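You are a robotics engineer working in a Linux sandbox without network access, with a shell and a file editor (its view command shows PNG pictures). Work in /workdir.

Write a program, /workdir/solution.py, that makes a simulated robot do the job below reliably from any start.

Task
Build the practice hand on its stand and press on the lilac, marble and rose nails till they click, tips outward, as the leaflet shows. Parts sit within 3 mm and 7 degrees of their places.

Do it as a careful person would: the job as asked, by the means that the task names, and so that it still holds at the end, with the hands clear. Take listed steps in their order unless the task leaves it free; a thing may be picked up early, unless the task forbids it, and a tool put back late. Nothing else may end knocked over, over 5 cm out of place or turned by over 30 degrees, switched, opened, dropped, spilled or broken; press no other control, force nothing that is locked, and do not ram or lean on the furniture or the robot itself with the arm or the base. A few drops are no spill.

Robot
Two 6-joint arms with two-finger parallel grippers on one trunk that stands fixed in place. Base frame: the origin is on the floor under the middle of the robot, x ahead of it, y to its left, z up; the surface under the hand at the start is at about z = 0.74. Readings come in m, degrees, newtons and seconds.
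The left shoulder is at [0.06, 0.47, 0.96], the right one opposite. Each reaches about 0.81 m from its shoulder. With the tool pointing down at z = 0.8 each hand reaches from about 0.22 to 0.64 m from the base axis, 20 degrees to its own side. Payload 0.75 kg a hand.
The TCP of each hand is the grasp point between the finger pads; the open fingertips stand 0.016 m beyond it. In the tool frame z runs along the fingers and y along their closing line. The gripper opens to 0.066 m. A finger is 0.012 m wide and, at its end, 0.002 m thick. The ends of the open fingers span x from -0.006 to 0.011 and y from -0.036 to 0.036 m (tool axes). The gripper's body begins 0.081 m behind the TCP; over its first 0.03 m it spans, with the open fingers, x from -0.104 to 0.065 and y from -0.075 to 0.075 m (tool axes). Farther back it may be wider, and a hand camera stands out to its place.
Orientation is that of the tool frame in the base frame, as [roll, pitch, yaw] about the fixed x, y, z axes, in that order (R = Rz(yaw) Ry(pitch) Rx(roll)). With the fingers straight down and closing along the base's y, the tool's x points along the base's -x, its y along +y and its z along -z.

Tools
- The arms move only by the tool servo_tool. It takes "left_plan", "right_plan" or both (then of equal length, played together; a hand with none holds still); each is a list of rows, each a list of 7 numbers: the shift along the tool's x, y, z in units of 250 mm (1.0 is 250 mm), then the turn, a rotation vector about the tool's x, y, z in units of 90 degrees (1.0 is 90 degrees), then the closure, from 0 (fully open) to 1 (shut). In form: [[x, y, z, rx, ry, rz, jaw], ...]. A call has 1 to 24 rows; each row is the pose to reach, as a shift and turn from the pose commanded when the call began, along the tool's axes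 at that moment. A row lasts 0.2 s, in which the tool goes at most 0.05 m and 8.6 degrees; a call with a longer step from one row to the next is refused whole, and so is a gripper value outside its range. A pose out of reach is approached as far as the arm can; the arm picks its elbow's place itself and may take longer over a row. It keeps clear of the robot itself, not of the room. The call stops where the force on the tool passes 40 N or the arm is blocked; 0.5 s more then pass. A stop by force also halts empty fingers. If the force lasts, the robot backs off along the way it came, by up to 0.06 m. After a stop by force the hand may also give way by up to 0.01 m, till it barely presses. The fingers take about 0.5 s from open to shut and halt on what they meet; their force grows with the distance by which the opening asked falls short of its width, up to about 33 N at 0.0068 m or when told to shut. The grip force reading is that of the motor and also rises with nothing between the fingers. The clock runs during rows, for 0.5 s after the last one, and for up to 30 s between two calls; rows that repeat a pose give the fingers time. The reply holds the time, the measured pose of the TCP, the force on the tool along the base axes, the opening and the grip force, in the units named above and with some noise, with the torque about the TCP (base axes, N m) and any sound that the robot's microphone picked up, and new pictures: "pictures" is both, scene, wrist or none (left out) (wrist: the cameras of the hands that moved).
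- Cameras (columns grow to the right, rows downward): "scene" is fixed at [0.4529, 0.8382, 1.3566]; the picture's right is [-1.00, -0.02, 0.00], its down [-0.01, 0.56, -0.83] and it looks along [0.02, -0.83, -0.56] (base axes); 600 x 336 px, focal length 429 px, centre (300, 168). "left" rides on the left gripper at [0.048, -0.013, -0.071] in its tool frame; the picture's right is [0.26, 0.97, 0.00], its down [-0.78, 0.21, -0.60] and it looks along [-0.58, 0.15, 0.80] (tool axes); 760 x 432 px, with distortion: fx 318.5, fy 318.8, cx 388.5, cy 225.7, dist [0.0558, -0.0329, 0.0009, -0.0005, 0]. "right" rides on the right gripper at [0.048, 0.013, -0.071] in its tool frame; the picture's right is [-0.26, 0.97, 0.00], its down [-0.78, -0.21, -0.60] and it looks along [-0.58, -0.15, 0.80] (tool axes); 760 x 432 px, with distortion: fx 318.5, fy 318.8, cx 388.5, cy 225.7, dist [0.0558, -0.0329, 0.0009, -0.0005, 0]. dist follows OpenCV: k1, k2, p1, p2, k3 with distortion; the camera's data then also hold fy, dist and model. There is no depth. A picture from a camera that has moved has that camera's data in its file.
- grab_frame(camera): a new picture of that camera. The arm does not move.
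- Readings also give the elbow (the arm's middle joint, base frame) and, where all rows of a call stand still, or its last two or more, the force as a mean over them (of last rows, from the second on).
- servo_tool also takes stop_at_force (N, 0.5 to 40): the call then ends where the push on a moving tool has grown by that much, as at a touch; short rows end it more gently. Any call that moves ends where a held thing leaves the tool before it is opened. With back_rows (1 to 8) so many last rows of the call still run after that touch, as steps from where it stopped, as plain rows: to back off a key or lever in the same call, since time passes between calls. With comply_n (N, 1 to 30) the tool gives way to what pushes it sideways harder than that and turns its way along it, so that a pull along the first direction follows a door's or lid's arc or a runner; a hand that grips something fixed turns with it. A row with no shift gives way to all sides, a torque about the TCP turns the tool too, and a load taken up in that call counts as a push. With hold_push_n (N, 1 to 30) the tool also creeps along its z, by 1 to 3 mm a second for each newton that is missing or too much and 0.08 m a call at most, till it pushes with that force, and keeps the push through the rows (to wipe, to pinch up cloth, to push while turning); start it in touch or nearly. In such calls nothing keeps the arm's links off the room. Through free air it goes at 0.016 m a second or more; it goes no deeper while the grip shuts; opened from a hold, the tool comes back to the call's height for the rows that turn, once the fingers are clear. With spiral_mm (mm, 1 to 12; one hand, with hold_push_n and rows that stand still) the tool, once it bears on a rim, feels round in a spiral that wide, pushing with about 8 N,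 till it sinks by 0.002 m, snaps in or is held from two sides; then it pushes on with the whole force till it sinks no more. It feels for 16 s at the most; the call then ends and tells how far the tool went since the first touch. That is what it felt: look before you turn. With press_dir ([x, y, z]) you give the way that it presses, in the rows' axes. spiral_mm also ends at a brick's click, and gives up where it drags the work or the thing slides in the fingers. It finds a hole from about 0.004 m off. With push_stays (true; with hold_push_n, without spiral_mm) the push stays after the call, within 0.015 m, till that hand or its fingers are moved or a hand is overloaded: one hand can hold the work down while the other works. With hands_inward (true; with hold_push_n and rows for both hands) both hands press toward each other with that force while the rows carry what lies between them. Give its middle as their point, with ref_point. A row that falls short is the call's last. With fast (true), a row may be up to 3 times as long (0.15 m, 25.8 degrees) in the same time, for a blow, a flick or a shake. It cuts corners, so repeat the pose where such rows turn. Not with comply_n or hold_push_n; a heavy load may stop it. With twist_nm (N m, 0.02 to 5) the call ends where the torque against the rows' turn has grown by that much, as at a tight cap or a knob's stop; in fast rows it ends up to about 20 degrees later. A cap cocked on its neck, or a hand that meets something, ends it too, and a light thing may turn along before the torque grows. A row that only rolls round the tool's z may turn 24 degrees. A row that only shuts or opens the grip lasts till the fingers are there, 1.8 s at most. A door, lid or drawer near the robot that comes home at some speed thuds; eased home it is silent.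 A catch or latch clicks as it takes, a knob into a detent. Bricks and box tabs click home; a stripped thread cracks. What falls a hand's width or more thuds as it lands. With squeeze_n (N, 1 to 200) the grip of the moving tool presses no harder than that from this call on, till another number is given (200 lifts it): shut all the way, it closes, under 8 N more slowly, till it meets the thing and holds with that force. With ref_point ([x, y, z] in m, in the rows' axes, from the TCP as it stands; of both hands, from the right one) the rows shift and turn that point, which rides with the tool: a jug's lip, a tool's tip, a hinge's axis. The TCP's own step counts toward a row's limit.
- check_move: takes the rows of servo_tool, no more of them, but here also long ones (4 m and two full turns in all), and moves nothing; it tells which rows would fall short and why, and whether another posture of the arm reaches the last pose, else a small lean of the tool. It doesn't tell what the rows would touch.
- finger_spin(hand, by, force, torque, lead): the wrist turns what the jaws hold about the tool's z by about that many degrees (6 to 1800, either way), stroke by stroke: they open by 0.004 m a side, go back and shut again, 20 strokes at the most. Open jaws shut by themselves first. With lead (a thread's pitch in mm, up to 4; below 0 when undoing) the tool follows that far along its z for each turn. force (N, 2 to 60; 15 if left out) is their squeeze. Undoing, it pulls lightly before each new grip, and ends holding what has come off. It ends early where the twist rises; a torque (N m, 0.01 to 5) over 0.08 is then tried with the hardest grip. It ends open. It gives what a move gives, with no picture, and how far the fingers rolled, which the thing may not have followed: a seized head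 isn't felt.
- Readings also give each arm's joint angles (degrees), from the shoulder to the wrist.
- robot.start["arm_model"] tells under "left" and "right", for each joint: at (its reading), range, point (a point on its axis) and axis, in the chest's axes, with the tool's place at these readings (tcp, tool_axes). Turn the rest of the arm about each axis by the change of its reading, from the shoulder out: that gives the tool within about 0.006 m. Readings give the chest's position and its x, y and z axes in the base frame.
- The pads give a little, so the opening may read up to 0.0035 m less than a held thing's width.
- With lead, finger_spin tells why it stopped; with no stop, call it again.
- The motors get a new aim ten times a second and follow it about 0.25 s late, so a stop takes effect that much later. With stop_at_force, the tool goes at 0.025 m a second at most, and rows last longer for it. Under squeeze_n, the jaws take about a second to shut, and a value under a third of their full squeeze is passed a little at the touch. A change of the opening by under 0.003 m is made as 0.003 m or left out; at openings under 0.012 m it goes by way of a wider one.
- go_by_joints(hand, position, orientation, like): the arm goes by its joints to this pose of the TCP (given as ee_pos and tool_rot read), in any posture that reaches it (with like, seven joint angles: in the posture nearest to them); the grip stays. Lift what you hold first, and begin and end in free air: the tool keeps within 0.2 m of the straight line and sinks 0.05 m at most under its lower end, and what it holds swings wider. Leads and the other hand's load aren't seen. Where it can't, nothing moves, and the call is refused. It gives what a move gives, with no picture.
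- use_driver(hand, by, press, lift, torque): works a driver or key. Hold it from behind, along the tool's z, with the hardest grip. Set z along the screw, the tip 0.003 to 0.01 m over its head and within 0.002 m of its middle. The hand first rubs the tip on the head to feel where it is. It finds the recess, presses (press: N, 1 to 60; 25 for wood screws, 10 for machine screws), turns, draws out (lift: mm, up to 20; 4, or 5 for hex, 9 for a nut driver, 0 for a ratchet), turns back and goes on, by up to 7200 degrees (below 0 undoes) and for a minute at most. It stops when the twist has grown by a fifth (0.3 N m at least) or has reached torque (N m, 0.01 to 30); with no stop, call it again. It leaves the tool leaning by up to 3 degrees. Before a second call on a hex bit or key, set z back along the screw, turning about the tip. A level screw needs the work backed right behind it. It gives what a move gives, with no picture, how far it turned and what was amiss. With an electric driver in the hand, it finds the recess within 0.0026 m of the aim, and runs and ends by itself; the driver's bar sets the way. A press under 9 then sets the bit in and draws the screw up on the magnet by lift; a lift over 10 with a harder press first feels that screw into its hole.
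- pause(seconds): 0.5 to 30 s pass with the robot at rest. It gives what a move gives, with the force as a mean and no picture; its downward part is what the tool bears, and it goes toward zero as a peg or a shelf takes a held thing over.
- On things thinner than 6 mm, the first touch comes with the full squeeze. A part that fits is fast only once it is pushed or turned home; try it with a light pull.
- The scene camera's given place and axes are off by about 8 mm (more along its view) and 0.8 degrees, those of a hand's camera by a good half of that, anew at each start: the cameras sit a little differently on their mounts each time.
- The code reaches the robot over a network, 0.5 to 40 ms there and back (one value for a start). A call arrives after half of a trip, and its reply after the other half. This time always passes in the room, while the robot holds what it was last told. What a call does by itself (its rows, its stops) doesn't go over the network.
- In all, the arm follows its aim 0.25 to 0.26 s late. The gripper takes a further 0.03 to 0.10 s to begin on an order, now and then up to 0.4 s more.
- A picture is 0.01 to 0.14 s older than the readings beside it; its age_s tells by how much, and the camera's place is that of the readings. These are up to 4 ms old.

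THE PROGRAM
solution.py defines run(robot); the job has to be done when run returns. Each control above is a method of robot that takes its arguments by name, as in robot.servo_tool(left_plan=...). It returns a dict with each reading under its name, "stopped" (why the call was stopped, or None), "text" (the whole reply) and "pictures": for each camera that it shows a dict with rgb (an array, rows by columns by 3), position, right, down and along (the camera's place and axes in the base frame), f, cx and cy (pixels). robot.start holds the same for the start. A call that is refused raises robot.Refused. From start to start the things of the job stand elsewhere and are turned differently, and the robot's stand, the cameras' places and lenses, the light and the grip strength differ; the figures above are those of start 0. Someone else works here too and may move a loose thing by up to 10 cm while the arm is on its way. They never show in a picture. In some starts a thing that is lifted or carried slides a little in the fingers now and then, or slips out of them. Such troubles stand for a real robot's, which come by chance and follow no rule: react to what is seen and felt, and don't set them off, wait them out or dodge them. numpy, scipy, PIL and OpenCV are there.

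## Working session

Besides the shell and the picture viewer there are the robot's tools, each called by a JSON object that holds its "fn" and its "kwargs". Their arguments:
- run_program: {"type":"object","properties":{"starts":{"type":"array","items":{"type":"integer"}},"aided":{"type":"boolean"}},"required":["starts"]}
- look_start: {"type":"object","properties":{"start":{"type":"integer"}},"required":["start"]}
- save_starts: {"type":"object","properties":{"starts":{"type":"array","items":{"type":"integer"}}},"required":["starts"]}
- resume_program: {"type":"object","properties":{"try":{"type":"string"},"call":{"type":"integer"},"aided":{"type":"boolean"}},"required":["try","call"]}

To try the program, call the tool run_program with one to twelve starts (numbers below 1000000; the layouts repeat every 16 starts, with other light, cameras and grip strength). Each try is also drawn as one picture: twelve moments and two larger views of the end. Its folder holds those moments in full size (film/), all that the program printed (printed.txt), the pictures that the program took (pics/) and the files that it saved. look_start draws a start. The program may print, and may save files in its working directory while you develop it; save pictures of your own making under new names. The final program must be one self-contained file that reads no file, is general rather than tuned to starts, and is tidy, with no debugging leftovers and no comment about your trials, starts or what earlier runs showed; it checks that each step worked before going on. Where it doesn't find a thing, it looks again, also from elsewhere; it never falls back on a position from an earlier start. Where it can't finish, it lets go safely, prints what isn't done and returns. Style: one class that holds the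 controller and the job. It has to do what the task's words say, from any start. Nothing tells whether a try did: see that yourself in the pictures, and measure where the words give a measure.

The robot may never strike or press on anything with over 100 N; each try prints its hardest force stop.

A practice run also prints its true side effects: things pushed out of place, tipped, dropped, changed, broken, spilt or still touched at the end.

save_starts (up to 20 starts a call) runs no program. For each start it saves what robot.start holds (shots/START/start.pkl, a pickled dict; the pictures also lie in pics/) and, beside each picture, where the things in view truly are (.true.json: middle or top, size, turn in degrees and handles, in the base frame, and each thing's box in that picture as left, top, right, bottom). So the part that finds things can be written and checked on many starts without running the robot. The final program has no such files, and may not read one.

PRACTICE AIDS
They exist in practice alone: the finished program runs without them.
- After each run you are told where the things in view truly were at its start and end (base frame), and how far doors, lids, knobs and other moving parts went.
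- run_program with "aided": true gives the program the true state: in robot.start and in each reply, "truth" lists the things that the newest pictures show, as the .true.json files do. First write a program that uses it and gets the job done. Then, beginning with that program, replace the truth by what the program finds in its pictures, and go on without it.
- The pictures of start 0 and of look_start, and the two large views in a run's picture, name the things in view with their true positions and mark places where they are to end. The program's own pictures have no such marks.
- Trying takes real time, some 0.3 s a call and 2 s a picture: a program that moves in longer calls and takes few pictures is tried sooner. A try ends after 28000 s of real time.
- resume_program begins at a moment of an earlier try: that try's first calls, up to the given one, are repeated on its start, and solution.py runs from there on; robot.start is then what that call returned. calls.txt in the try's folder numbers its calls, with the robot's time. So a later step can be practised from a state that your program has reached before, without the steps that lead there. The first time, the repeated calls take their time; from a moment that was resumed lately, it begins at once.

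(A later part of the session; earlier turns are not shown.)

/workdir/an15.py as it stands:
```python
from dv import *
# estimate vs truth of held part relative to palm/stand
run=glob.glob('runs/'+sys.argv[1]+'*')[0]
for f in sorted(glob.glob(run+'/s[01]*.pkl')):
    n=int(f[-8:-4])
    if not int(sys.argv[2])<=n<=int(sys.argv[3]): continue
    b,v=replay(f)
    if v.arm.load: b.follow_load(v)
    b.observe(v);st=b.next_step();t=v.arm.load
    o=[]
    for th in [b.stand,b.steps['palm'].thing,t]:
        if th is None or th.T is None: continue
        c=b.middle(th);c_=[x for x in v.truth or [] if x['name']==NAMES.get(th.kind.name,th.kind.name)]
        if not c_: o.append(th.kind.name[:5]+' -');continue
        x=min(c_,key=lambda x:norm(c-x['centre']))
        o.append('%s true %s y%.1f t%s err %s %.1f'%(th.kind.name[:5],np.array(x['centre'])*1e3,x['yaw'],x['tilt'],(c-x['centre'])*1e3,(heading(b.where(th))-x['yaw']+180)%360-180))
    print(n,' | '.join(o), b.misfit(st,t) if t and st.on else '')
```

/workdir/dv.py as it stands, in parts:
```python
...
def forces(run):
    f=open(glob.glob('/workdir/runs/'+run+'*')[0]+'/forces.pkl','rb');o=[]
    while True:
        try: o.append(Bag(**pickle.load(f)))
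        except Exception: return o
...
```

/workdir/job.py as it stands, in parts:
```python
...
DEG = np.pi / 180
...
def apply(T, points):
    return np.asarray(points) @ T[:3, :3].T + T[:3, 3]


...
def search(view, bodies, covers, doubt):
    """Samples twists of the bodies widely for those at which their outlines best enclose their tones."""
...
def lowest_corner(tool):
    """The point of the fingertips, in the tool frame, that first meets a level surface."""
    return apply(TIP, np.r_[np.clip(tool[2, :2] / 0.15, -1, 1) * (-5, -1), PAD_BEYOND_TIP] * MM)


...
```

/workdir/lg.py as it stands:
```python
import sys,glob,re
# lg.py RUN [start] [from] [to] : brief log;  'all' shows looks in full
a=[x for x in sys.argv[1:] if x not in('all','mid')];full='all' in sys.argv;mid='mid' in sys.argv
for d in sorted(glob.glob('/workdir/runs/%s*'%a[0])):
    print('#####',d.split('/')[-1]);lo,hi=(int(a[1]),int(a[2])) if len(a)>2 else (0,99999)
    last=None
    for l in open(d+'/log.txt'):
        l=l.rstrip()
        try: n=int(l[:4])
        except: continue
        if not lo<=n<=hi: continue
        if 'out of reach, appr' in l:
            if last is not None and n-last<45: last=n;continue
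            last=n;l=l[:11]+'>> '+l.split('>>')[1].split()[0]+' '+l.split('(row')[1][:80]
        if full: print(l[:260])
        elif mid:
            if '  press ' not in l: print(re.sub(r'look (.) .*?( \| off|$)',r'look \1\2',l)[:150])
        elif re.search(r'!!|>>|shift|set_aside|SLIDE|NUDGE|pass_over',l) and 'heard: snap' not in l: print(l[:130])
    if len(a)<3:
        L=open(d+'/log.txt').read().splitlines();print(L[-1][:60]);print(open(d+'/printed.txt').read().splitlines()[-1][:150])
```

```bash
cd /workdir && python3 an15.py 095_start194 379 411 | awk -F'|' '{print substr($1,1,32) $3}' | cut -c1-170; python3 an15.py 095_start195 355 400 | awk -F'|' '{print substr($1,1,32) $3}' | cut -c1-170; python3 lg.py 095_start196 60 345 mid | cut -c1-90 | grep -v "look [lr]$" | head -90; python3 an15.py 095_start196 60 115 | cut -c1-200
```

```text
379 stand true [506.  95. 759.]  thumb true [ 545. -132.  767.] y-88.0 t0 err [-5.9 -6.5  0.9] -0.7 [ 157.  -115.1   -8.    -1.4    0.5  -48.9]
381 stand true [506.  95. 759.]  thumb true [486.  25. 794.] y-39.0 t1 err [-3.7 -7.2  1.1] -0.4 [ -0.8 -24.3  20.2   0.8  -0.7   0.7]
383 stand true [506.  95. 759.]  thumb true [490.  26. 777.] y-40.0 t0 err [-3.8 -7.   0.7] -0.3 [  1.7 -20.9   2.6  -0.    0.1  -0.2]
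388 stand true [509.  98. 759.]  thumb true [496.  35. 774.] y-40.0 t10 err [-4.1 -7.2 -0.4] -0.3 [ -0.6 -16.9   2.   10.7  -0.1  -2.1]
390 stand true [510.  99. 759.]  thumb true [496.  34. 778.] y-38.0 t5 err [-3.2 -7.2  0.1] -0.2 [  0.6 -17.3   4.6   5.3   0.4   0.6]
409 stand true [513. 102. 759.] 
411 stand true [513. 102. 759.]  thumb true [ 328. -355.  945.] y-88.0 t9 err [-7.9 -4.8  0.2] -0.2 [ 108.1 -441.9  168.9   -9.2    3.   -51.2]
358 stand true [477.  68. 759.]  thumb true [ 445. -130.  769.] y-90.0 t0 err [-0.9 -2.7  0.1] -0.4 [  73.5 -147.1   -5.5   -0.4    0.7  -55.4]
360 stand true [477.  68. 759.]  thumb true [462.  -1. 794.] y-35.0 t1 err [-1.7 -3.   0.7] 0.3 [ -2.7 -23.1  19.5  -0.9   0.1   0.2]
362 stand true [477.  68. 759.]  thumb true [466.  -2. 775.] y-35.0 t1 err [-0.9 -2.7 -0.3] 0.1 [  1.9 -21.2  -0.1   0.3   0.3   0.3]
377 stand true [479.  72. 759.]  thumb true [471.   7. 774.] y-35.0 t13 err [-0.9 -2.2 -0.3] 0.1 [  1.1 -16.1   3.2  13.7  -0.2  -1. ]
379 stand true [480.  72. 759.]  thumb true [471.   6. 780.] y-34.0 t5 err [-1.4 -2.6 -0.8] 0.2 [  0.8 -16.9   5.8   5.1   0.1   0.2]
398 stand true [480.  72. 759.] 
400 stand true [480.  72. 759.]  thumb true [ 324. -357.  950.] y-90.0 t17 err [-0.7 -2.7  1.2] -0.2 [  93.7 -410.2  182.7   15.5   -8.8  -56.3]
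##### 095_start196
  62  187s   width 23.2 [-0.3  0.   0.3 -0.   0.1  0. ]
  62  187s present
  67  199s   look l | off [-1.4 -2.6 25.9 -0.4  0.   0.5]
  69  203s   look l | off [ 0.5  2.4 15.6 -0.8 -0.4 -0.3]
  75  211s   aligned  | off [ 0.1 -0.4 11.3 -0.   0.2 -0.2]
  79  217s   aligned  | off [-0.7  0.8  6.8 -0.4 -0.1 -0.1]
  81  222s   look l | off [-1.5  0.6  5.4 -0.8 -1.3 -0.5]
  84  228s   look l | off [ 1.2 -2.2  7.5 -0.7 -0.5 -0.1]
  85  229s   aligned  | off [-0.1  0.2 10.2 -0.1 -0.2  0.2]
  87  232s   aligned  | off [-0.2 -0.4  6.5 -0.1  0.1 -0.3]
  89  236s   look l | off [ 1.6  1.   6.5 -0.2 -0.   0. ]
  91  241s   look l | off [ 0.7 -0.7  6.  -0.2 -0.1  0.3]
  97  249s   aligned  | off [ 0.3  0.8 10.4  0.  -0.1  0.2]
  98  251s   aligned  | off [ 0.   1.2  6.2  0.  -0.   0.1]
 100  254s   look l | off [ 2.   2.5  7.3 -0.  -0.5 -0.2]
 102  258s   look l | off [-1.4 -0.6  5.8 -0.3 -0.1  0.1]
 106  265s   aligned  | off [ 1.1  0.1 11.8 -0.1 -0.9 -0. ]
 110  271s   aligned  | off [ 0.4  0.7  7.1 -0.1 -0.  -0.3]
 112  275s   look l | off [ 2.3  1.8  5.4  0.3 -1.  -0.4]
 114  280s   look l | off [-0.6 -2.8  5.8 -0.6  0.3  0.2]
 115  282s   !! in slide_in the cradle bar did not go in
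 115  282s recover
 116  284s review
 119  292s == cradle bar failures 1
 119  296s shift [0. 0. 0.]
 119  296s present
 124  312s   look l | off [-3.  -2.8 24.6 -0.7  1.6 -0.1]
 126  317s   look l | off [ 0.9  1.5 14.   0.1 -1.1 -0.1]
 130  324s   aligned  | off [ 0.  -0.1 10.6 -0.3 -0.8  0.4]
 131  325s   aligned  | off [-0.8 -0.2  6.2  0.   0.   0.2]
 133  329s   look l | off [ 1.6  1.7  5.8  0.1 -0.8 -0.1]
 135  333s   look l | off [-1.1 -1.1  6.7 -0.3  0.4 -0.2]
 142  343s   aligned  | off [ 0.4  0.4  9.8  0.1 -0.2 -0.1]
 145  348s   aligned  | off [-0.1  0.7  6.4  0.4  0.2 -0.1]
 147  352s   look l | off [ 1.4  1.7  5.9 -0.1 -0.5 -0. ]
 149  356s   look l | off [-1.7 -1.4  6.  -0.3  0.2  0.1]
 158  369s   aligned  | off [ 0.  -1.6 11.5 -0.2 -0.2  0. ]
 162  375s   aligned  | off [ 1.5  0.2  6.6  0.2 -0.5 -0.1]
 164  381s   look l | off [ 0.2 -0.1  6.  -0.3 -0.1 -0.1]
 166  386s   look l | off [-0.4 -0.1  5.9  0.1  0.3 -0.3]
 172  395s   aligned  | off [-1.   0.6 10.2  0.2  0.1 -0. ]
 173  397s   aligned  | off [-0.9 -0.3  6.  -0.1 -0.2 -0. ]
 175  404s   look l | off [ 3.4  1.8  5.6  0.6 -0.6 -0.1]
 177  412s   look l | off [-1.4 -2.5  5.6 -0.3  0.4  0. ]
 178  414s   !! in slide_in the cradle bar did not go in
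 178  414s recover
 179  416s review
 182  425s == cradle bar failures 2
 182  429s shift [0. 0. 0.]
 182  429s present
 187  450s   look l | off [-1.1 -0.8 28.6  0.2  1.3 -0.3]
 189  458s   look l | off [-0.4 -0.2 11.1 -0.3 -0.9 -0. ]
 189  458s   aligned  | off [-0.4 -0.2 11.1 -0.3 -0.9 -0. ]
 190  460s   aligned  | off [-0.7 -0.2  7.3  0.   0.2  0. ]
 192  466s   look l | off [ 1.   2.9  5.8  0.2 -0.6 -0.3]
 194  471s   look l | off [ 0.1 -1.7  5.7 -0.5  0.2 -0. ]
 196  474s   aligned  | off [-0.5  0.1  9.7  0.1  0.3 -0.6]
 197  476s   aligned  | off [ 0.3 -0.3  5.9 -0.1 -0.1  0. ]
 199  481s   look l | off [ 1.5  1.1  5.3 -0.  -0.4 -0. ]
 201  487s   look l | off [-1.5 -1.   5.5 -0.4  0.2  0. ]
 206  495s   aligned  | off [ 0.1  0.9 10.4  0.1 -0.   0.3]
 208  498s   aligned  | off [-0.   0.9  7.9 -0.2 -0.2 -0.2]
 210  503s   look l | off [ 1.4  0.8  5.3  0.1 -0.6 -0.1]
 212  509s   look l | off [ 0.5  0.3  7.9 -0.1  0.3 -0. ]
 216  515s   aligned  | off [ 0.6 -0.4 10.7 -0.1 -0.1  0.1]
 219  520s   aligned  | off [ 1.2  0.   8.8 -0.2  0.3  0.3]
 221  526s   look l | off [ 2.9  0.4  4.9  0.  -0.6  0.1]
 223  532s   look l | off [-2.2 -0.8  5.3 -0.   0.2 -0.2]
 224  535s   !! in slide_in the cradle bar did not go in
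 224  535s recover
 225  537s set_aside
 225  540s put_down [372.9  59.5 744.6]
 230  550s let_go
 236  561s review
 238  565s == cradle bar failures 3
 238  567s shift [0. 0. 0.]
 245  586s grasp cradle bar left cost 0 lean 8 at [378.8  62.2 737.6]
 254  598s   width 23.2 [-0.4  0.   0.1  0.   0.2 -0. ]
 254  598s present
 258  617s   look l | off [-0.4 -1.3 25.8 -0.8  0.5  0. ]
 260  624s   look l | off [ 2.6  1.1 15.1  0.  -0.3 -0.1]
 267  635s   aligned  | off [ 0.1  0.3 10.4 -0.3  0.5  0.8]
 269  639s   aligned  | off [-0.3 -0.8  5.4  0.2 -0.  -0.8]
 271  643s   look l | off [-0.2  0.3  3.9  0.   3.1  0.1]
 276  658s   look l | off [ 0.1  0.4  0.1  0.2 -0.4  0.4]
 276  658s let_go
 281  664s   look l | off [-0.   0.5  0.3  0.9  0.2  0.3]
 281  664s == DONE cradle bar [0.1 0.3 0.1 0.3 0.  0.2]
 281  664s == palm failures 0
64 stand true [509.  56. 759.] y-86.0 t0 err [12.9 -2.3 -0. ] -0.8 | cradl true [385. 266. 769.] y125.0 t6 err [16.5 -1.  -3.2] -1.0 [-208.3  -38.2    6.8    2.6    5.9 -148.9]
67 stand true [509.  56. 759.] y-86.0 t0 err [13.3 -3.2 -0. ] -1.1 | cradl true [441.  61. 788.] y-86.0 t3 err [11.5 -0.3 -3. ] -0.6 [-1.4 -2.6 25.9 -0.4  0.   0.5]
69 stand true [509.  56. 759.] y-86.0 t0 err [13.  -3.2 -0. ] -0.8 | cradl true [446.  59. 777.] y-86.0 t2 err [11.3 -0.2 -2.3] -1.1 [ 0.5  2.4 15.6 -0.8 -0.4 -0.3]
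81 stand true [509.  56. 759.] y-86.0 t0 err [13.3 -4.2 -0. ] -0.7 | cradl true [444.  60. 768.] y-86.0 t1 err [11.7 -0.3 -3.5] -1.2 [-1.5  0.6  5.4 -0.8 -1.3 -0.5]
84 stand true [509.  56. 759.] y-86.0 t0 err [13.  -4.3 -0. ] -0.7 | cradl true [442.  57. 770.] y-86.0 t1 err [10.7 -0.3 -3.4] -0.8 [ 1.2 -2.2  7.5 -0.7 -0.5 -0.1]
89 stand true [509.  56. 759.] y-86.0 t0 err [13.  -4.5 -0. ] -0.7 | cradl true [445.  57. 769.] y-86.0 t2 err [10.8 -0.9 -3.4] -0.7 [ 1.6  1.   6.5 -0.2 -0.   0. ]
91 stand true [509.  56. 759.] y-86.0 t0 err [13.  -4.7 -0. ] -0.8 | cradl true [443.  58. 769.] y-85.0 t2 err [11.1 -1.2 -3.9] -1.5 [ 0.7 -0.7  6.  -0.2 -0.1  0.3]
100 stand true [509.  56. 759.] y-86.0 t0 err [13.1 -4.8 -0. ] -0.8 | cradl true [446.  56. 770.] y-86.0 t2 err [11.4 -0.3 -3.6] -1.0 [ 2.   2.5  7.3 -0.  -0.5 -0.2]
102 stand true [509.  56. 759.] y-86.0 t0 err [12.8 -5.  -0. ] -0.7 | cradl true [443.  60. 769.] y-86.0 t2 err [11.  -1.4 -4.1] -0.6 [-1.4 -0.6  5.8 -0.3 -0.1  0.1]
112 stand true [509.  56. 759.] y-86.0 t0 err [13.  -5.2 -0. ] -0.7 | cradl true [446.  56. 768.] y-86.0 t3 err [10.7 -1.  -3.5] -1.1 [ 2.3  1.8  5.4  0.3 -1.  -0.4]
114 stand true [509.  56. 759.] y-86.0 t0 err [13.  -5.2 -0. ] -0.7 | cradl true [441.  58. 769.] y-85.0 t2 err [11.  -0.6 -4.1] -1.5 [-0.6 -2.8  5.8 -0.6  0.3  0.2]
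```

```bash
cd /workdir && python3 - <<'P'
from dv import *
for c in forces('095_start197'):
    if 316<=c.n<=345 or 360<=c.n<=367 or 254<=c.n<=265:
        T=c.tool; print(c.n,c.who[-2],apply(T,lowest_corner(T))*1e3,'f',np.array(c.f).round(),'q',(c.q/DEG).round(),'aim-q',((c.aims[-1]-c.q)/DEG).round(1))
P
cat src/f_plan.py
```

```text
254 settle [430.6  19.2 771.1] f [ -2. -13.  -3.] q [55. 62. 40. -7. 70. 28.] aim-q [ 0.3 -1.8 -1.3  0.  -0.2 -0. ]
255 settle [430.   18.3 771.6] f [ -3. -16.  -4.] q [55. 62. 40. -7. 70. 28.] aim-q [ 0.3 -1.7 -1.2  0.1 -0.6 -0.1]
256 settle [430.2  20.2 770.9] f [10.  0. -4.] q [55. 62. 40. -6. 69. 27.] aim-q [ 0.1 -1.7 -1.4  0.3 -0.4  0.2]
257 move [429.8  22.4 769.8] f [ -2. -13.  -4.] q [55. 63. 37. -5. 71. 27.] aim-q [-0.  -1.5 -2.2  0.1  0.2 -0.1]
258 settle [430.7  22.9 769.7] f [ -4. -15.  -0.] q [55. 64. 37. -5. 71. 27.] aim-q [-0.  -1.9 -0.1 -0.5 -1.   0.5]
259 settle [434.4  25.8 770.1] f [ -7. -19.  -1.] q [55. 64. 37. -6. 70. 27.] aim-q [-0.1 -2.  -0.1  0.   0.3  0.2]
260 settle [434.2  26.  770. ] f [ -4. -13.  -1.] q [55. 64. 37. -6. 70. 28.] aim-q [-0.1 -2.  -0.   0.1 -0.1  0.4]
261 release [434.3  26.3 769.9] f [ 2. -7. -2.] q [55. 64. 37. -6. 70. 28.] aim-q [-0.2 -2.  -0.1  0.2  0.1 -0.4]
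262 release [435.8  26.8 770.3] f [ -6. -19.  -4.] q [55. 64. 37. -7. 70. 28.] aim-q [-0.2 -2.  -0.   0.5  0.4 -0.4]
263 move [431.4  19.5 775.8] f [  4.  -3. -13.] q [55. 64. 35. -6. 73. 28.] aim-q [-0.1 -4.4 -0.8  0.6  0.9 -0.6]
264 let_go [431.8  19.5 776.2] f [  4.  -3. -12.] q [55. 64. 35. -6. 73. 28.] aim-q [-0.1 -1.8 -0.3 -0.   0.   0.2]
265 travel [419.8  12.6 767.7] f [-3. -5. -2.] q [55. 64. 37. -6. 75. 29.] aim-q [-14.6 -55.9  72.9   2.1 -15.8   5.2]
316 travel [430.8  28.5 786.2] f [-3. -4. -2.] q [ 59.  49.  68. -27.  40.  50.] aim-q [-0.1 -1.7 -0.4 -0.2 -0.1  0.2]
317 look [431.   28.8 786.6] f [-3. -5. -0.] q [ 59.  49.  68. -27.  40.  50.] aim-q [ 0.  -1.7 -0.3 -0.   0.  -0. ]
318 move [437.1  30.8 776.5] f [-2. -5. -1.] q [ 59.  51.  66. -28.  39.  50.] aim-q [-0.1 -1.5  0.2 -0.1 -0.4  0.2]
319 look [437.1  30.9 776.6] f [-2. -2. -2.] q [ 59.  51.  66. -28.  39.  50.] aim-q [-0.  -1.7 -0.3 -0.   0.   0.1]
320 settle [437.9  33.9 775.7] f [3. 7. 4.] q [ 58.  51.  66. -23.  38.  45.] aim-q [-0.4 -1.7 -0.3  0.4  0.6 -0.4]
321 settle [438.2  33.1 775.7] f [-1.  6.  5.] q [ 58.  50.  68. -25.  36.  47.] aim-q [-0.1 -1.2 -0.1 -0.7  0.1  0.4]
322 settle [439.6  32.3 775.7] f [-5. -1.  6.] q [ 58.  50.  68. -26.  36.  49.] aim-q [-0.3 -0.5 -0.4  0.   0.  -0.2]
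323 settle [439.1  31.7 775.5] f [-5.  0.  8.] q [ 57.  50.  68. -21.  36.  43.] aim-q [-0.5 -1.5 -0.4  0.4  0.4 -0.1]
324 settle [439.   31.5 775.6] f [-2.  3.  6.] q [ 57.  50.  68. -22.  36.  43.] aim-q [-0.  -1.7 -0.3  0.2 -0.1 -0.1]
325 settle [438.8  31.  775.7] f [0. 8. 4.] q [ 58.  50.  68. -25.  36.  46.] aim-q [-0.1 -1.7 -0.6  0.4  0.7 -0.1]
326 settle [437.4  29.1 775.3] f [-2.  4.  6.] q [ 58.  50.  68. -25.  37.  47.] aim-q [-0.1 -1.7 -0.4 -0.3 -0.6  0.1]
327 settle [437.4  29.  775.3] f [-4.  1.  5.] q [ 58.  50.  68. -26.  37.  47.] aim-q [-0.3 -1.7 -0.5  0.2 -0.  -0.1]
328 settle [437.7  29.  775.5] f [-2.  6.  6.] q [ 58.  50.  68. -26.  37.  48.] aim-q [-0.4 -1.7 -0.6 -0.   0.  -0.3]
329 settle [437.6  28.9 775.3] f [-1.  8.  6.] q [ 58.  50.  68. -26.  37.  48.] aim-q [-0.4 -1.7 -0.6 -0.2  0.   0.3]
330 settle [437.5  28.8 775.3] f [-2.  6.  5.] q [ 58.  50.  68. -26.  37.  48.] aim-q [-0.4 -1.7 -0.6 -0.3 -0.   0.2]
331 move [440.   32.3 773.9] f [-7.  1. 11.] q [ 59.  52.  65. -28.  40.  49.] aim-q [-0.7 -1.7 -0.7  0.1 -0.5  0.4]
332 settle [439.9  32.1 774. ] f [-3.  1.  7.] q [ 59.  52.  65. -28.  40.  49.] aim-q [-0.1 -1.7 -0.5  0.4  0.1  0.1]
333 settle [439.9  32.  774.3] f [-7. -3.  5.] q [ 59.  52.  65. -29.  40.  50.] aim-q [-0.2 -1.7 -0.5  0.2 -0.1  0.3]
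334 settle [439.9  32.  774.2] f [-2.  6.  8.] q [ 59.  52.  65. -29.  40.  51.] aim-q [-0.3 -1.7 -0.5 -0.3 -0.1  0.3]
335 settle [439.7  32.1 774. ] f [2. 9. 6.] q [ 59.  51.  66. -30.  40.  51.] aim-q [-0.  -1.7 -0.5  0.2  0.2  0.1]
336 settle [440.   31.9 774.4] f [-4.  1.  4.] q [ 59.  51.  66. -30.  40.  52.] aim-q [-0.2 -1.7 -0.5  0.3  0.1 -0.4]
337 move [446.2  35.4 773.6] f [-8. -4. 13.] q [ 58.  53.  63. -27.  40.  48.] aim-q [-0.3 -1.3 -0.4 -0.4 -0.7  1.1]
338 look [446.2  35.5 773.7] f [-8. -4. 12.] q [ 58.  53.  63. -27.  40.  48.] aim-q [-0.3 -1.3 -0.4 -0.5 -0.7  1. ]
339 drive [446.   35.1 774.3] f [-3. -2.  8.] q [ 58.  53.  63. -27.  40.  48.] aim-q [-0.  -1.7 -0.4  0.2 -0.   0.2]
340 move [446.1  33.8 774.6] f [-6. -3.  7.] q [ 58.  51.  66. -25.  37.  46.] aim-q [-0.1 -1.1 -0.6 -0.3  0.1  0.4]
341 look [446.1  33.8 774.6] f [-3. -1.  7.] q [ 58.  51.  66. -25.  37.  46.] aim-q [-0.  -1.7 -0.3 -0.  -0.   0. ]
342 settle [445.9  33.7 774.6] f [-4.  2. 10.] q [ 57.  51.  65. -21.  37.  41.] aim-q [-0.3 -1.7 -0.   0.5  0.  -0.4]
343 settle [446.   33.7 774.7] f [-3.  3.  8.] q [ 57.  51.  65. -21.  37.  41.] aim-q [-0.  -1.7 -0.3  0.1 -0.  -0.3]
344 settle [445.9  33.3 775.1] f [-2.  4.  7.] q [ 57.  51.  65. -23.  37.  43.] aim-q [-0.2 -1.7 -0.4  0.1  0.2 -0.4]
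345 settle [444.2  32.2 774.8] f [-4.  4.  8.] q [ 57.  51.  65. -23.  38.  43.] aim-q [-0.5 -1.7 -0.2 -0.3 -0.5  0.4]
360 settle [446.7  34.2 774.2] f [-8. -2.  9.] q [ 58.  52.  64. -25.  39.  45.] aim-q [ 0.  -1.7 -0.2 -0.2 -0.2  0.4]
361 settle [446.7  34.2 774.2] f [-6.  3.  9.] q [ 58.  52.  64. -26.  39.  46.] aim-q [-0.2 -1.8 -0.2 -0.5 -0.4  0.4]
362 settle [446.7  34.1 774.1] f [-3.  6.  8.] q [ 58.  52.  64. -26.  39.  46.] aim-q [-0.  -1.7 -0.4  0.  -0.  -0. ]
363 settle [446.9  34.1 774.5] f [-6.  1.  7.] q [ 58.  52.  64. -27.  39.  47.] aim-q [-0.2 -1.7 -0.4 -0.3 -0.1  0.1]
364 settle [446.7  34.1 774.5] f [-2.  6.  7.] q [ 58.  52.  64. -27.  39.  47.] aim-q [-0.  -1.7 -0.3  0.1 -0.   0. ]
365 settle [446.8  34.4 774.1] f [-7.  3. 12.] q [ 58.  52.  64. -26.  39.  46.] aim-q [-0.4 -1.7 -0.4 -0.1 -0.7 -0. ]
366 drive [446.8  34.3 774.3] f [ 1. 10. 10.] q [ 58.  52.  64. -26.  39.  46.] aim-q [ 0.  -1.7 -0.4  0.   0.1  0.1]
367 move [453.   37.1 774.4] f [6. 7. 2.] q [ 57.  53.  61. -25.  40.  44.] aim-q [-0.4 -1.2 -0.3  0.1 -1.2  0.5]
    # ------------------------------------------------------------ planning

    def other(self, arm):
        return self.left if arm is self.right else self.right

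    def room(self, points, obstacles):
        """Least distance (mm) of points from the obstacles."""
        least = 0.1
        for body, T in obstacles:
            near = points[norm(points - apply(T, body.centre), axis=1) < body.radius + 0.02]
            if len(near):
                least = min(least, distance_to(body, apply(inv(T), near)))
        return least / MM

    def jaw_room(self, tool, width, obstacles):
        """The room for jaws so wide, which may come down on a board."""
        jaws = apply(tool, jaw_points(width))
        return self.room(jaws, [(body, T) for body, T in obstacles if BOARD not in body.tones or body.centre[2] > jaws[:, 2].min()])

    def obstacles(self, but=None):
        """Body and pose of all known things, but for one and what is on it."""
        ignored = [but, *self.family(but)] if but else []
        return self.fixtures + [(POST_WITH_NAIL if self.on_post(thing) else thing.kind.body, self.where(thing))
                                for thing in self.known() if not any(thing is one for one in ignored)]

    def stretch(self, arm, wrists):
        """How awkward places of the wrist are to reach."""
        reach = norm(wrists - arm.points[1], axis=-1)
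        return np.where((reach > REACH) | (reach < 0.2), np.inf, (np.maximum(reach - 0.54, 0) / 0.02) ** 2)

    def strain(self, arm, tool, width, obstacles, own=(), depth=0):
        """How awkward a tool pose is, with jaws so wide and a command so deep; infinite if out of reach or blocked."""
        stretch = self.stretch(arm, apply(tool, WRIST))
        if np.isinf(stretch):
            return np.inf
        housing, jaw_room = apply(tool, HOUSING), self.jaw_room(tool, width, obstacles)
        housing_room = min(self.room(housing, [*obstacles, *own]), (housing[:, 2].min() - TABLE) / MM - 4)
        q = self.joints_for(arm, tool) if housing_room > 2 and jaw_room > -1.5 else None
        platform_room = -1 if q is None else (apply(above(self.chain(arm, q)[0], -depth), HOUSING)[:, ::2] - PLATFORM).max(1).min() / MM
        if platform_room < 0:
            return np.inf
        into_leaflet = housing[:, 0] - max(0.55 if self.leaflet is None else self.leaflet[0], tool[0, 3] + 0.02) - 0.4 * (housing[:, 2] - TABLE)
        margins = np.minimum(q - arm.limits[:, 0], arm.limits[:, 1] - q) / DEG
        lacks = np.r_[(20 - housing_room) / 6, 2 - jaw_room, (16 - platform_room) / 6, into_leaflet.max() / 0.01,
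                      (20 - margins) / 10, (30 - q[4] / DEG) / 10]
        return stretch + np.sum(np.maximum(lacks, 0) ** 2)

    def strains(self, thing, grips, T):
        """The strain for each arm and grip on a thing at a pose."""
        obstacles, body, width = self.obstacles(thing), thing.kind.body, min(thing.kind.width + 6, 66)
        return np.array([[self.strain(arm, T @ grip.T, width, obstacles, [(body, T)]) for grip in grips] for arm in self.arms])

    def cheapest(self, costs, grips):
        k, g = np.unravel_index(costs.argmin(), costs.shape)
        return Bag(cost=costs[k, g], arm=self.arms[k], grip=grips[g], hold=grips[g].T, put=None, then=None)

    def seat_of(self, step):
        """Where a part belongs, also before what it goes on is there."""
        return (self.where(step.on.thing) if step.on.done else self.seat_of(step.on)) @ step.seat

    def fitting_costs(self, step, thing):
        """For each arm and grip, how awkward it is to fit the part with it."""
        seat, grips = self.seat_of(step), thing.kind.grips
        costs = np.array([np.inf if grip.askew else grip.cost + grip.crowding for grip in grips]) + self.strains(thing, grips, seat)
        wrists = np.array([apply(seat @ shift(*step.fit.way[0]) @ grip.T, WRIST) for grip in grips])
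        return np.where([np.isinf(self.stretch(arm, wrists)) for arm in self.arms], np.inf, costs)

    def work_room(self, thing, tools, width):
        """Least distance (mm) of jaws so wide from the other parts on the stand, a touch on which could lever the palm off."""
        parts = [part for part in self.family(self.stand) if part is not thing and self.stand.T is not None]
        return self.room(np.vstack([apply(tool, jaw_points(width)) for tool in tools]), [(part.kind.body, self.where(part)) for part in parts])

    def hazard(self, thing, tool, width):
        """What it costs that the jaws pass the work on their way down to a part that lies lower."""
        if apply(tool, TIP[:3, 3])[2] > TABLE + 0.027:
            return 0
        room = self.work_room(thing, [above(tool, mm) for mm in (0, 8, 16, 28)], width)
        return np.inf if room < (3 if thing.kind.group == 'nail' else -1.5) else (max(8 - room, 0) / 1.5) ** 2

    def taking_costs(self, thing, grips, side=np.eye(4)):
        """For each arm and grip, how awkward it is to take a thing with it; grips that this step has used before cost more."""
        T, uses = self.where(thing) @ side, [[self.used[arm.name, id(grip)] for grip in grips] for arm in self.arms]
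        hazards = [self.hazard(thing, T @ grip.T, ASKEW_OPENING if grip.askew else min(thing.kind.width + 6, 66)) for grip in grips]
        return self.strains(thing, grips, T) + hazards + 3 * np.array(uses)

    def plan(self, step, thing):
        """The arm and grip to take a part with; put is where the tool sets it down if that grip cannot fit it."""
        T, grips, give = self.where(thing), thing.kind.grips, self.fitting_costs(step, thing)
        again = give + (thing.kind.group == 'nail') * slant_costs(grips)
        if thing.kind.group in END_GRIPS and T[2, 2] < 0.6:
            return self.plan_turnover(thing, give)
        if thing.kind.group == 'nail' and T[2, 2] < 0:
            return self.plan_flip(thing, again)
        take = self.taking_costs(thing, grips) + self.lies_flat(thing) * slant_costs(grips)
        best = self.cheapest(take + give, grips)
        if self.engaged(step, thing):
            best.hold = shift(z=2 * (thing.kind.group == 'nail')) @ best.hold
        elif best.cost > RELAY_COST + 3:
            best = min(best, self.plan_relay(thing, (grips, take + [grip.cost for grip in grips]), (grips, again)), key=COST)
        return best

    def plan_turnover(self, thing, give):
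        """For a part that has rolled over: one hand takes it by its end and offers it to the other in the air."""
        T, grips, ends = self.where(thing), thing.kind.grips, END_GRIPS[thing.kind.group]
        side = turned(thing.kind.body, spin('y', -90 * round(np.arctan2(-T[2, 0], T[2, 2]) / (90 * DEG))))
        take = self.taking_costs(thing, ends, side) + [end.cost for end in ends]
        give = np.minimum(give, 2 * RELAY_COST) + [np.inf if grip.askew else grip.cost for grip in grips]
        firsts, seconds = np.array([side @ end.T @ TIP for end in ends]), np.array([grip.T @ TIP for grip in grips])
        angles = np.arccos(np.clip(firsts[:, :3, 2] @ seconds[:, :3, 2].T, -1, 1)) / DEG
        apart = (cdist(firsts[:, :3, 3], seconds[:, :3, 3]) > 0.023) & (np.abs(angles - 110) < 55)
        bounds = take[:, :, None] + give[::-1, None] + np.where(apart, ((angles - 90) / 12) ** 2, np.inf)
        best = Bag(cost=np.inf)
        for k, i, j in zip(*np.unravel_index(np.argsort(bounds, None)[:600], bounds.shape)):
            if bounds[k, i, j] >= best.cost - 1:
                break
            arm, taker, hold = self.arms[k], self.arms[1 - k], side @ ends[i].T
            for air in self.meeting_poses(arm, firsts[i], seconds[j]):
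                cost = bounds[k, i, j]
                for mm, width in (0, thing.kind.width + 6), (38, 66):
                    if cost < best.cost:
                        cost += self.strain(taker, air @ shift(z=mm) @ grips[j].T, width, [(OTHER_HAND, air @ hold)])
                if cost < best.cost:
                    cost += self.strain(arm, air @ hold, thing.kind.width, [])
                if cost < best.cost:
                    best = Bag(cost=cost, arm=arm, grip=ends[i], hold=hold, put=None, air=air,
                               then=Bag(arm=taker, grip=grips[j], hold=grips[j].T))
        return best

    def meeting_poses(self, arm, first, second):
        """Poses of a part at which this arm's fingertips and the other's, given in its frame, come to it from their own sides."""
        a, b = first[:3, 2], second[:3, 2]
        y, z = (b - a) * arm.side / norm(b - a), -(a + b) / norm(a + b)
        between = inv(pose((first + second)[:3, 3] / 2, np.c_[np.cross(y, z), y, z]))
        return [pose((x, y, 0.89)) @ spin('z', yaw) @ between for x, y, yaw in product((0.32, 0.39), (-0.05, 0.05), (0, 30, -30))]

    def plan_flip(self, thing, give):
        """For a nail on its back: flips it over if it can well be taken for that, or else moves it to where it can."""
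        grips, take = thing.kind.grips, self.taking_costs(thing, [FLIP_TAKE], ON_ITS_BACK)
        for margin in (0.03, 0.015) if take.min() < 15 else ():
            plan = self.plan_relay(thing, (FLIP_ENDS, take + [end.cost for end in FLIP_ENDS]), (grips, give), margin)
            if np.isfinite(plan.cost):
                plan.grip = FLIP_TAKE
                break
        else:
            take = self.taking_costs(thing, grips, ON_ITS_BACK) + [grip.cost for grip in grips] + slant_costs(grips) / 4
            plan = self.plan_relay(thing, (grips, take), ([FLIP_TAKE], np.zeros((2, 1))), 0.02)
        if np.isfinite(plan.cost):
            plan.hold = ON_ITS_BACK @ plan.grip.T
        return plan

    def free_places(self, thing, margin):
        """Poses at which a part would lie on a flat spot with so much empty room around it."""
        grid, body = 0.004, thing.kind.body
        xs, ys = np.arange(self.table_edge + 0.012, self.leaflet[0], grid), np.arange(-0.3, 0.4, grid)
        floor = np.stack(np.broadcast_arrays(xs[:, None], ys, TABLE), -1)
        eye = np.array([0.4, 0, 20.0])
        others = [(own, inv(pose(eye)) @ T) for own, T in self.obstacles(thing)]
        heights = np.maximum((1 - first_met(others, floor.reshape(-1, 3) - eye)[0]) * (eye[2] - TABLE), 0).reshape(floor.shape[:2])
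        heights = np.pad(heights, 1, constant_values=1)
        low, high = body.points.min(0) - margin, body.points.max(0) + margin
        footprint = box(np.linspace(low[0], high[0], 12), np.linspace(low[1], high[1], 16), (0,))
        places = []
        for x, y, yaw in product(xs[::4], ys[::6], range(0, 360, 30)):
            T = pose((x, y, TABLE)) @ spin('z', yaw) @ pose(-body.centre * (1, 1, 0))
            cells = np.clip(np.round((apply(T, footprint)[:, :2] - (xs[0], ys[0])) / grid).astype(int) + 1, 0, np.array(heights.shape) - 1)
            under = heights[cells[:, 0], cells[:, 1]]
            if under.max() < 0.012 and np.ptp(under) < 0.0015:
                places.append(above(T, (under.max() - body.points[:, 2].min()) / MM))
        return np.array(places).reshape(-1, 4, 4)

    def plan_relay(self, thing, first, second, margin=0.012):
        """Finds a place to set a part down with one of the first grips and take it with one of the second.

        Each comes as the grips and their costs for either arm.
        """
        places, obstacles, width = self.free_places(thing, margin), self.obstacles(thing), min(thing.kind.width + 10, 66)
        legs = []
        for grips, costs in first, second:
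            wrists = np.einsum('pij,gj->pgi', places[:, :3, :3], [apply(grip.T, WRIST) for grip in grips]) + places[:, None, :3, 3]
            rough = np.stack([self.stretch(arm, wrists) for arm in self.arms], 1) + costs
            legs.append((rough.reshape(len(places), costs.size), costs, grips))
        best = Bag(cost=np.inf)
        detour = 3 * norm(places[:, :3, 3] - self.where(thing)[:3, 3], axis=1)
        bounds = RELAY_COST + detour + sum(rough.min(1) for rough, _, _ in legs)
        for p in np.argsort(bounds)[:300]:
            if bounds[p] >= best.cost - 1:
                break
            choices = []
            for rough, costs, grips in legs:
                options = [np.unravel_index(i, costs.shape) for i in np.argsort(rough[p])[:4]]
                choices.append(min((costs[k, g] + self.strain(self.arms[k], places[p] @ grips[g].T, width, obstacles)
                                    + self.hazard(thing, places[p] @ grips[g].T, width), k, g) for k, g in options))
            cost, k, g = choices[0]
            cost += choices[1][0] + detour[p] + RELAY_COST
            if cost < best.cost:
                grip = first[0][g]
                best = Bag(cost=cost, arm=self.arms[k], grip=grip, hold=grip.T, put=places[p] @ grip.T, then=None)
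        return best

    def plan_push(self, thing):
        """The arm, the pose of its shut jaws behind a part, and the slide that best pushes the part into the open."""
        obstacles, middle = self.obstacles(thing), self.middle(thing)
        points, options = apply(self.where(thing), thing.kind.body.points), []
        for way in range(0, 360, 30):
            ahead = spin('z', way)[:3, 0] * MM
            blocked = -min(0, *(self.room(points + mm * ahead + (0, 0, 2 * MM), obstacles) for mm in (8, 16, 30)))
            overhead = min(self.room(points + 30 * ahead + (0, 0, mm * MM), obstacles) for mm in (15, 30, 45))
            rear = np.r_[middle[:2], points[:, 2].min() + MM] + ahead * ((points - middle) @ ahead).min() / MM ** 2
            if middle[0] + 40 * ahead[0] < self.table_edge + 0.025:
                continue
            for gap, flip, roll, lean in product((5, 1, -2), (90, -90), (0, 20, 35), (0, 20, -20, 40, -40)):
                turn = spin('z', way) @ spin('y', roll) @ spin('z', flip) @ spin('y', lean) @ DOWN
                tool = pose(rear - gap * ahead - turn[:3, :3] @ lowest_corner(turn), turn[:3, :3])
                cost = 4 * blocked + max(15 - overhead, 0) + 5 - gap + roll / 10 + abs(lean) / 10
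                options += [Bag(cost=cost, arm=arm, tool=tool, slide=(30 + gap) * ahead) for arm in self.arms]
        best = Bag(cost=np.inf)
        for option in sorted(options, key=COST):
            for T in option.tool, option.tool @ shift(z=-25), pose(option.slide / 2) @ option.tool, pose(option.slide) @ option.tool:
                if option.cost < best.cost:
                    option.cost += self.strain(option.arm, T, 0, obstacles) / 2 + (max(8 - self.work_room(thing, [T], 0), 0) / 2) ** 2
            best = min(best, option, key=COST)
        return best

    def plan_hold(self, arm, finger, busy):
        """A pose in which shut jaws hold the palm down near a finger, clear of the other hand at its poses."""
        palm = self.steps['palm'].thing
        T, obstacles = self.where(palm), self.obstacles(palm) + self.family_shapes(palm) + [(OTHER_HAND, tool) for tool in busy]
        costs = [hold.cost + norm((hold.T @ TIP - finger.T)[:2, 3]) / 0.015 for hold in PALM_HOLDS]
        bounds = costs + self.stretch(arm, np.array([apply(T @ hold.T, WRIST) for hold in PALM_HOLDS]))
        best = Bag(cost=np.inf)
        for k in np.argsort(bounds):
            if bounds[k] >= best.cost - 1:
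                break
            cost = 0
            for mm in (0, 30):
                if cost < best.cost:
                    tool = above(T @ PALM_HOLDS[k].T, mm)
                    cost = max(cost, costs[k] + self.strain(arm, tool, 0, obstacles, [(PALM.body, T)], PRESS_DEPTH))
            if cost < best.cost:
                best = Bag(cost=cost, T=PALM_HOLDS[k].T)
        return best

    def plan_press(self, nail):
        """The arm and the turn of its tool to press a nail with, and where the other hand holds the palm."""
        T, options = self.where(nail), []
        for arm, press in product(self.arms, NAIL_PRESSES):
            tool = self.pressing_pose(nail, T @ press.T)
            change = norm(to_twist(inv(self.tool(arm)) @ tool) / spread(200, 30))
            cost = press.cost + min(change, 2) + 3 * self.used[arm.name, id(press)]
            options.append(Bag(cost=cost + self.strain(arm, tool, 0, self.obstacles(nail.parent), depth=PRESS_DEPTH), arm=arm, press=press, tool=tool))
        best = Bag(cost=np.inf)
        for option in sorted(options, key=COST)[:20]:
            if option.cost + 6 < best.cost:
                option.hold = self.plan_hold(self.other(option.arm), nail.parent, [above(option.tool, mm) for mm in (0, 20)])
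                option.cost += option.hold.cost
                best = min(best, option, key=COST)
        return best

    def pressing_pose(self, nail, turn):
        """The pose, turned like this, in which shut jaws touch a nail's top."""
        return pose(apply(self.where(nail), NAIL_TOP) - turn[:3, :3] @ lowest_corner(turn), turn[:3, :3])

    def family_shapes(self, thing):
        return [(member.kind.body, self.where(member)) for member in self.family(thing)]

    def best_stand_shift(self):
        """How far to pull the stand so that the arms reach the work on it, the palm's seat with the arm that can fetch the palm."""
        T, obstacles, palm = self.where(self.stand), self.obstacles(self.stand), self.steps['palm']
        take = self.taking_costs(self.find(PALM)[0], PALM.grips)
        take = np.minimum(take, np.minimum(take.min(1, keepdims=True), RELAY_COST) + RELAY_COST)
        jobs = [(step, step.kind.grips, take * 2 if step is palm else 0) for step in self.work() if not step.done]
        jobs += [(palm, PALM_HOLDS, np.array(barred)) for barred in ([[0], [np.inf]], [[np.inf], [0]])]
        jobs = [(np.array([apply(self.seat_of(step) @ grip.T, WRIST) for grip in grips]),
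                 np.array([np.inf if grip.askew else grip.cost for grip in grips]) + extra) for step, grips, extra in jobs]
        plates = [apply(T, box(np.linspace(-1, 1, 19) * (90 - inset), np.linspace(-1, 1, 21) * (100 - inset), (3,)) * MM) for inset in (0, 10, 20)]

        def cost(move):
            effort = sum(min(60, np.min([self.stretch(arm, wrists + move) for arm in self.arms] + costs)) for wrists, costs in jobs)
            overlaps = [move.any() and any(self.room(plate + move * share, obstacles) < 0 for share in (0.3, 0.6, 1)) for plate in plates]
            strip = ((plates[0] + move)[:, 0].min() - self.table_edge) / MM
            return effort + np.dot(overlaps, (7, 15, 200)) + max(0, -strip) + np.clip(80 - strip, 0, 40) / 2 + (3 + norm(move) / 0.012) * move.any()

        return min((np.array([x, y, 0]) * MM for x in range(0, -181, -15) for y in (0, 10, -10, 20, -20, 35, -35, 50, -50)), key=cost)

    def vantage(self, arm, target, distance, yaw):
        """A pose from which the camera looks down at the target, at about this heading, or None."""
        best = np.inf, None
        for turn, pitch in product((0, 25, -25, 50, -50), (-20, -5, 10, 25)):
            T = self.aim_camera(arm, spin('z', yaw + turn) @ spin('y', -pitch) @ DOWN, target, distance)
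            cost = (turn / 40) ** 2 + ((pitch + 15) / 25) ** 2
            if cost < best[0]:
                best = min(best, (cost + self.strain(arm, T, 66, []), T), key=lambda option: option[0])
        return best[1]

    def low_vantages(self, thing):
        """Up to three arms and poses, each on another side, from which a camera sees a thing closely and from low down."""
        options, chosen = [], []
        for arm, yaw, lean in product(self.arms, range(0, 360, 30), (42, 30, 18)):
            T = self.aim_camera(arm, spin('z', yaw) @ spin('y', -lean) @ DOWN, self.middle(thing), 0.12)
            T = above(T, max(0, TABLE + 0.025 - apply(T, jaw_points(66))[:, 2].min()) / MM)
            options.append(Bag(cost=self.strain(arm, T, 66, self.obstacles()) + (42 - lean) / 3, arm=arm, tool=T, yaw=yaw))
        for option in sorted(options, key=COST):
            if option.cost < (15 if chosen else np.inf) and all(np.cos((option.yaw - other.yaw) * DEG) < 0.6 for other in chosen):
                chosen.append(option)
        return chosen[:3]

    def aim_camera(self, arm, turn, target, distance):
        """The pose with this turn from which the camera shows the target clear of the jaws."""
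        sight = np.array([-0.42, 0.1 * arm.side, 0.9])
        return pose(target - turn[:3, :3] @ (sight / norm(sight) * distance + arm.mount[:3, 3]), turn[:3, :3])
```

```bash
cd /workdir && cat > an16.py <<'P'
from dv import *
from collections import defaultdict
R=defaultdict(list)
for d in sorted(glob.glob('runs/09[2-9]*')+glob.glob('runs/1*')):
    if not os.path.exists(d+'/log.txt'): continue
    step=None;k=None
    for l in open(d+'/log.txt'):
        m=re.search(r'== (.*) failures (\d+)',l)
        if m: step,fail=m[1],int(m[2]);k=None
        if l.rstrip().endswith('s present'): k=0;n0=l[:4]
        if 'aligned' in l and k is not None: k+=1
        if k is not None and step and 'nail' not in step and (l.rstrip().endswith('s let_go') or '!!' in l):
            R[step].append(((k+1)//2,'!!' not in l,d[5:],n0,fail));k=None
for s,A in R.items():
    print(s,len(A),'ok at',sorted(Counter(a[0] for a in A if a[1]).items()),'fail at',sorted(Counter(a[0] for a in A if not a[1]).items()))
    print('    ',[(a[2][:3]+'/'+a[2][9:],int(a[3]),a[0],a[1]) for a in A if a[0]>1])
P
python3 an16.py; cat src/b4_grips.py
```

```text
cradle bar 56 ok at [(1, 39), (2, 7), (3, 2)] fail at [(0, 5), (4, 3)]
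     [('092/172', 65, 2, True), ('092/188', 65, 2, True), ('092/204', 67, 2, True), ('093/172', 140, 3, True), ('093/204', 59, 2, True), ('093/220', 60, 2, True), ('094/175', 39, 2, True), ('094/180', 72, 3, True), ('095/191', 41, 2, True), ('095/196', 62, 4, False), ('095/196', 119, 4, False), ('095/196', 182, 4, False)]
palm 52 ok at [(1, 44), (2, 4), (3, 2)] fail at [(0, 2)]
     [('092/163', 82, 3, True), ('092/172', 112, 2, True), ('092/188', 159, 2, True), ('092/204', 146, 2, True), ('093/172', 196, 3, True), ('094/180', 157, 2, True)]
middle finger 49 ok at [(1, 43), (2, 4), (3, 1)] fail at [(4, 1)]
     [('092/161', 137, 2, True), ('093/164', 171, 4, False), ('093/164', 213, 3, True), ('093/171', 132, 2, True), ('094/174', 150, 2, True), ('095/194', 169, 2, True)]
index finger 51 ok at [(1, 47), (2, 1)] fail at [(2, 2), (4, 1)]
     [('094/177', 200, 2, True), ('095/197', 164, 4, False), ('095/197', 226, 2, False), ('095/197', 313, 2, False)]
ring finger 48 ok at [(1, 46), (2, 1), (3, 1)] fail at []
     [('092/163', 243, 2, True), ('095/195', 238, 3, True)]
little finger 48 ok at [(1, 45), (2, 3)] fail at []
     [('092/150', 324, 2, True), ('092/156', 280, 2, True), ('092/188', 305, 2, True)]
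thumb 52 ok at [(0, 3), (1, 47)] fail at [(2, 2)]
     [('095/194', 377, 2, False), ('095/195', 356, 2, False)]
# ---------------------------------------------------------------- the gripper's shape and its grips (mm)

TIP = shift(3, 0, 16)
PAD_BEYOND_TIP = 1.7
ASKEW_OPENING = 45
WRIST = np.array([0, 0, -0.2])
# rail, jaw roots, motor, bracket, camera and wrist
BLOCKS = (((-20, 30), (-75, 75), (-104, -77)), ((-33, 30), (-45, 45), (-77, -45)), ((-35, 20), (-24, 24), (-140, -104)),
          ((-108, -35), (-26, 26), (-142, -96)), ((30, 66), (-27, 27), (-98, -70)), ((-36, 36), (-36, 36), (-220, -140)))
HOUSING = np.vstack([box(*(np.linspace(low, high, 2 + (high - low) // 26) for low, high in block)) for block in BLOCKS]) * MM
BLADE = np.array([(x, y, z) for z, left, right, inner, outer in
                  (np.array([16, -1.9, 8, 0, 1.75]) + share * np.array([-58, -20.7, 11.5, 5.6, 25]) for share in np.linspace(0, 1, 14) ** 2)
                  for x in np.linspace(left, right, 5) for y in (inner, outer)]) * MM


def jaw_points(width):
    return np.vstack([(BLADE + (0, width * MM / 2, 0)) * (1, side, 1) for side in (1, -1)])


def lowest_corner(tool):
    """The point of the fingertips, in the tool frame, that first meets a level surface."""
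    return apply(TIP, np.r_[np.clip(tool[2, :2] / 0.15, -1, 1) * (-5, -1), PAD_BEYOND_TIP] * MM)


OTHER_HAND = shape(*[(box(*(np.add(span, (-8, 8)) for span in block)), DARK) for block in BLOCKS], (jaw_points(28) / MM, DARK))


def distance_to(body, points):
    """How far points, given in the body's frame, at least lie outside it."""
    return np.maximum.reduceat(points @ body.planes[:, :3].T + body.planes[:, 3], body.first, axis=1).min()


def leaning(x, y, z, yaw, lean):
    """The tool's pose with the fingertips at a point, at a heading and leant towards its camera."""
    return shift(x, y, z) @ spin('z', yaw) @ spin('y', -lean) @ DOWN @ inv(TIP)


def grips_at(spots, watched=(0, 0, 0), askew=False):
    """Tool poses in a part's frame for spots (x, y, z of the fingertips, heading, cost), flipped and leant.

    A grip costs more if the camera faces away from the watched point. Askew grips only serve to bring a part nearer.
    """
    grips = []
    for (x, y, z, yaw, cost), flip, lean in product(spots, (0, 180), range(-48, 49, 8)):
        T = leaning(x, y, z + 5 * abs(np.sin(lean * DEG)), yaw + flip, lean)
        blind = apply(inv(T), np.array(watched) * MM)[0] > 20 * MM
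        grips.append(Bag(T=T, cost=cost + (lean / 20) ** 2 + 2 * blind, crowding=0, askew=askew))
    return grips


def grips_for(kind):
    if kind is STAND:
        return grips_at([(-10, 21, 28, 90, 0), (-10, 21, 28, 0, 0)], (-10, 21, 28))
    if kind is CRADLE:
        return cradle_grips((0, 7, -7, 14, -14), 0)
    if kind is PALM:
        return grips_at([(0.5, 51, 7, 90, 0)])
    if kind.group == 'nail':
        return nail_grips([(0, 6, -1.7, 90, 0)]) + grips_at([(0, 0, -1, 90 + a, 12) for a in (25, -25)], askew=True)
    spots = [(0, -y, z, 90, ((y - 28) / 12) ** 2 + cost) for y in np.arange(22, kind.length - 22, 9) for z, cost in ((-4, 0), (-1.5, 4))]
    return grips_at(spots, (0, 16, 0)) + grips_at([(0, -28, -4, 90 + a, abs(a) / 2) for a in (20, -20, 40, -40)], askew=True)


def slant_costs(grips):
    """Slanting pads touch the surface with a corner only, and slide over a nail that lies flat on it."""
    return np.array([(np.arccos(-grip.T[2, 2].clip(-1)) / (7 * DEG)) ** 2 for grip in grips])


def cradle_grips(angles, best):
    """Grips across the cradle bar at angles along its arc."""
    return grips_at([(126 * np.sin(a * DEG), 120 - 126 * np.cos(a * DEG), 5, a, ((abs(a) - best) / 8) ** 2) for a in angles])


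def crowding(tool):
    """A tool that leans out over a nail's tip leaves more room for the other hand."""
    return np.clip(26 - np.arcsin(tool[1, 2]) / DEG, 0, 30) / 3


def nail_grips(spots):
    """Slanting pads are shifted to meet the nail where it is widest."""
    grips = grips_at(spots, (0, 40, 0))
    for grip in grips:
        grip.T = shift(y=4.5 * grip.T[1, 2]) @ grip.T
        grip.crowding = crowding(grip.T)
    return grips


def nail_presses():
    """Turns of the tool at which the long edge of shut jaws lies level across a nail; a corner would slide off its arch."""
    turns = [(spin('z', yaw) @ spin('x', roll) @ spin('z', flip) @ DOWN, (yaw / 30) ** 2 + (roll / 20) ** 2)
             for yaw, roll, flip in product((0, 25, -25, 45, -45), range(-48, 49, 8), (0, 180))]
    return [Bag(T=T, cost=cost + crowding(T)) for T, cost in turns]


for _kind in KINDS:
    _kind.grips = grips_for(_kind)
PEG_GRIPS = grips_at([(20, -70.2, 12.8, 90 + a, 25 + abs(a) / 2) for a in (0, 20, -20)], (20, -70, 13))
END_GRIPS = {'finger': grips_at([(0, -7, -4, 90, 0)], (0, -30, 0)), 'cradle': cradle_grips((21, -21, 14, -14), 21)}
# a nail on its back is taken at a slant and swung round till it hangs root down, past upright, from where it falls over
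FLIP_TAKE = Bag(T=leaning(0, 9, 3.5, 270, -43), cost=0, askew=False)
FLIP_ENDS = [Bag(T=leaning(0, 8, 6.5, 90, lean), cost=cost) for lean, cost in ((58, 0), (56, 1), (53.5, 6))]
NAIL_PRESSES = nail_presses()
PALM_HOLDS = grips_at([(x, y, 24.1 + PAD_BEYOND_TIP, yaw, 0) for yaw in range(0, 180, 20)
                       for x, y in ((0, -42), (20, -38), (-20, -38), (0, -22), (24, -14), (-20, -18), (0, 0))], (0, -15, 24))
```

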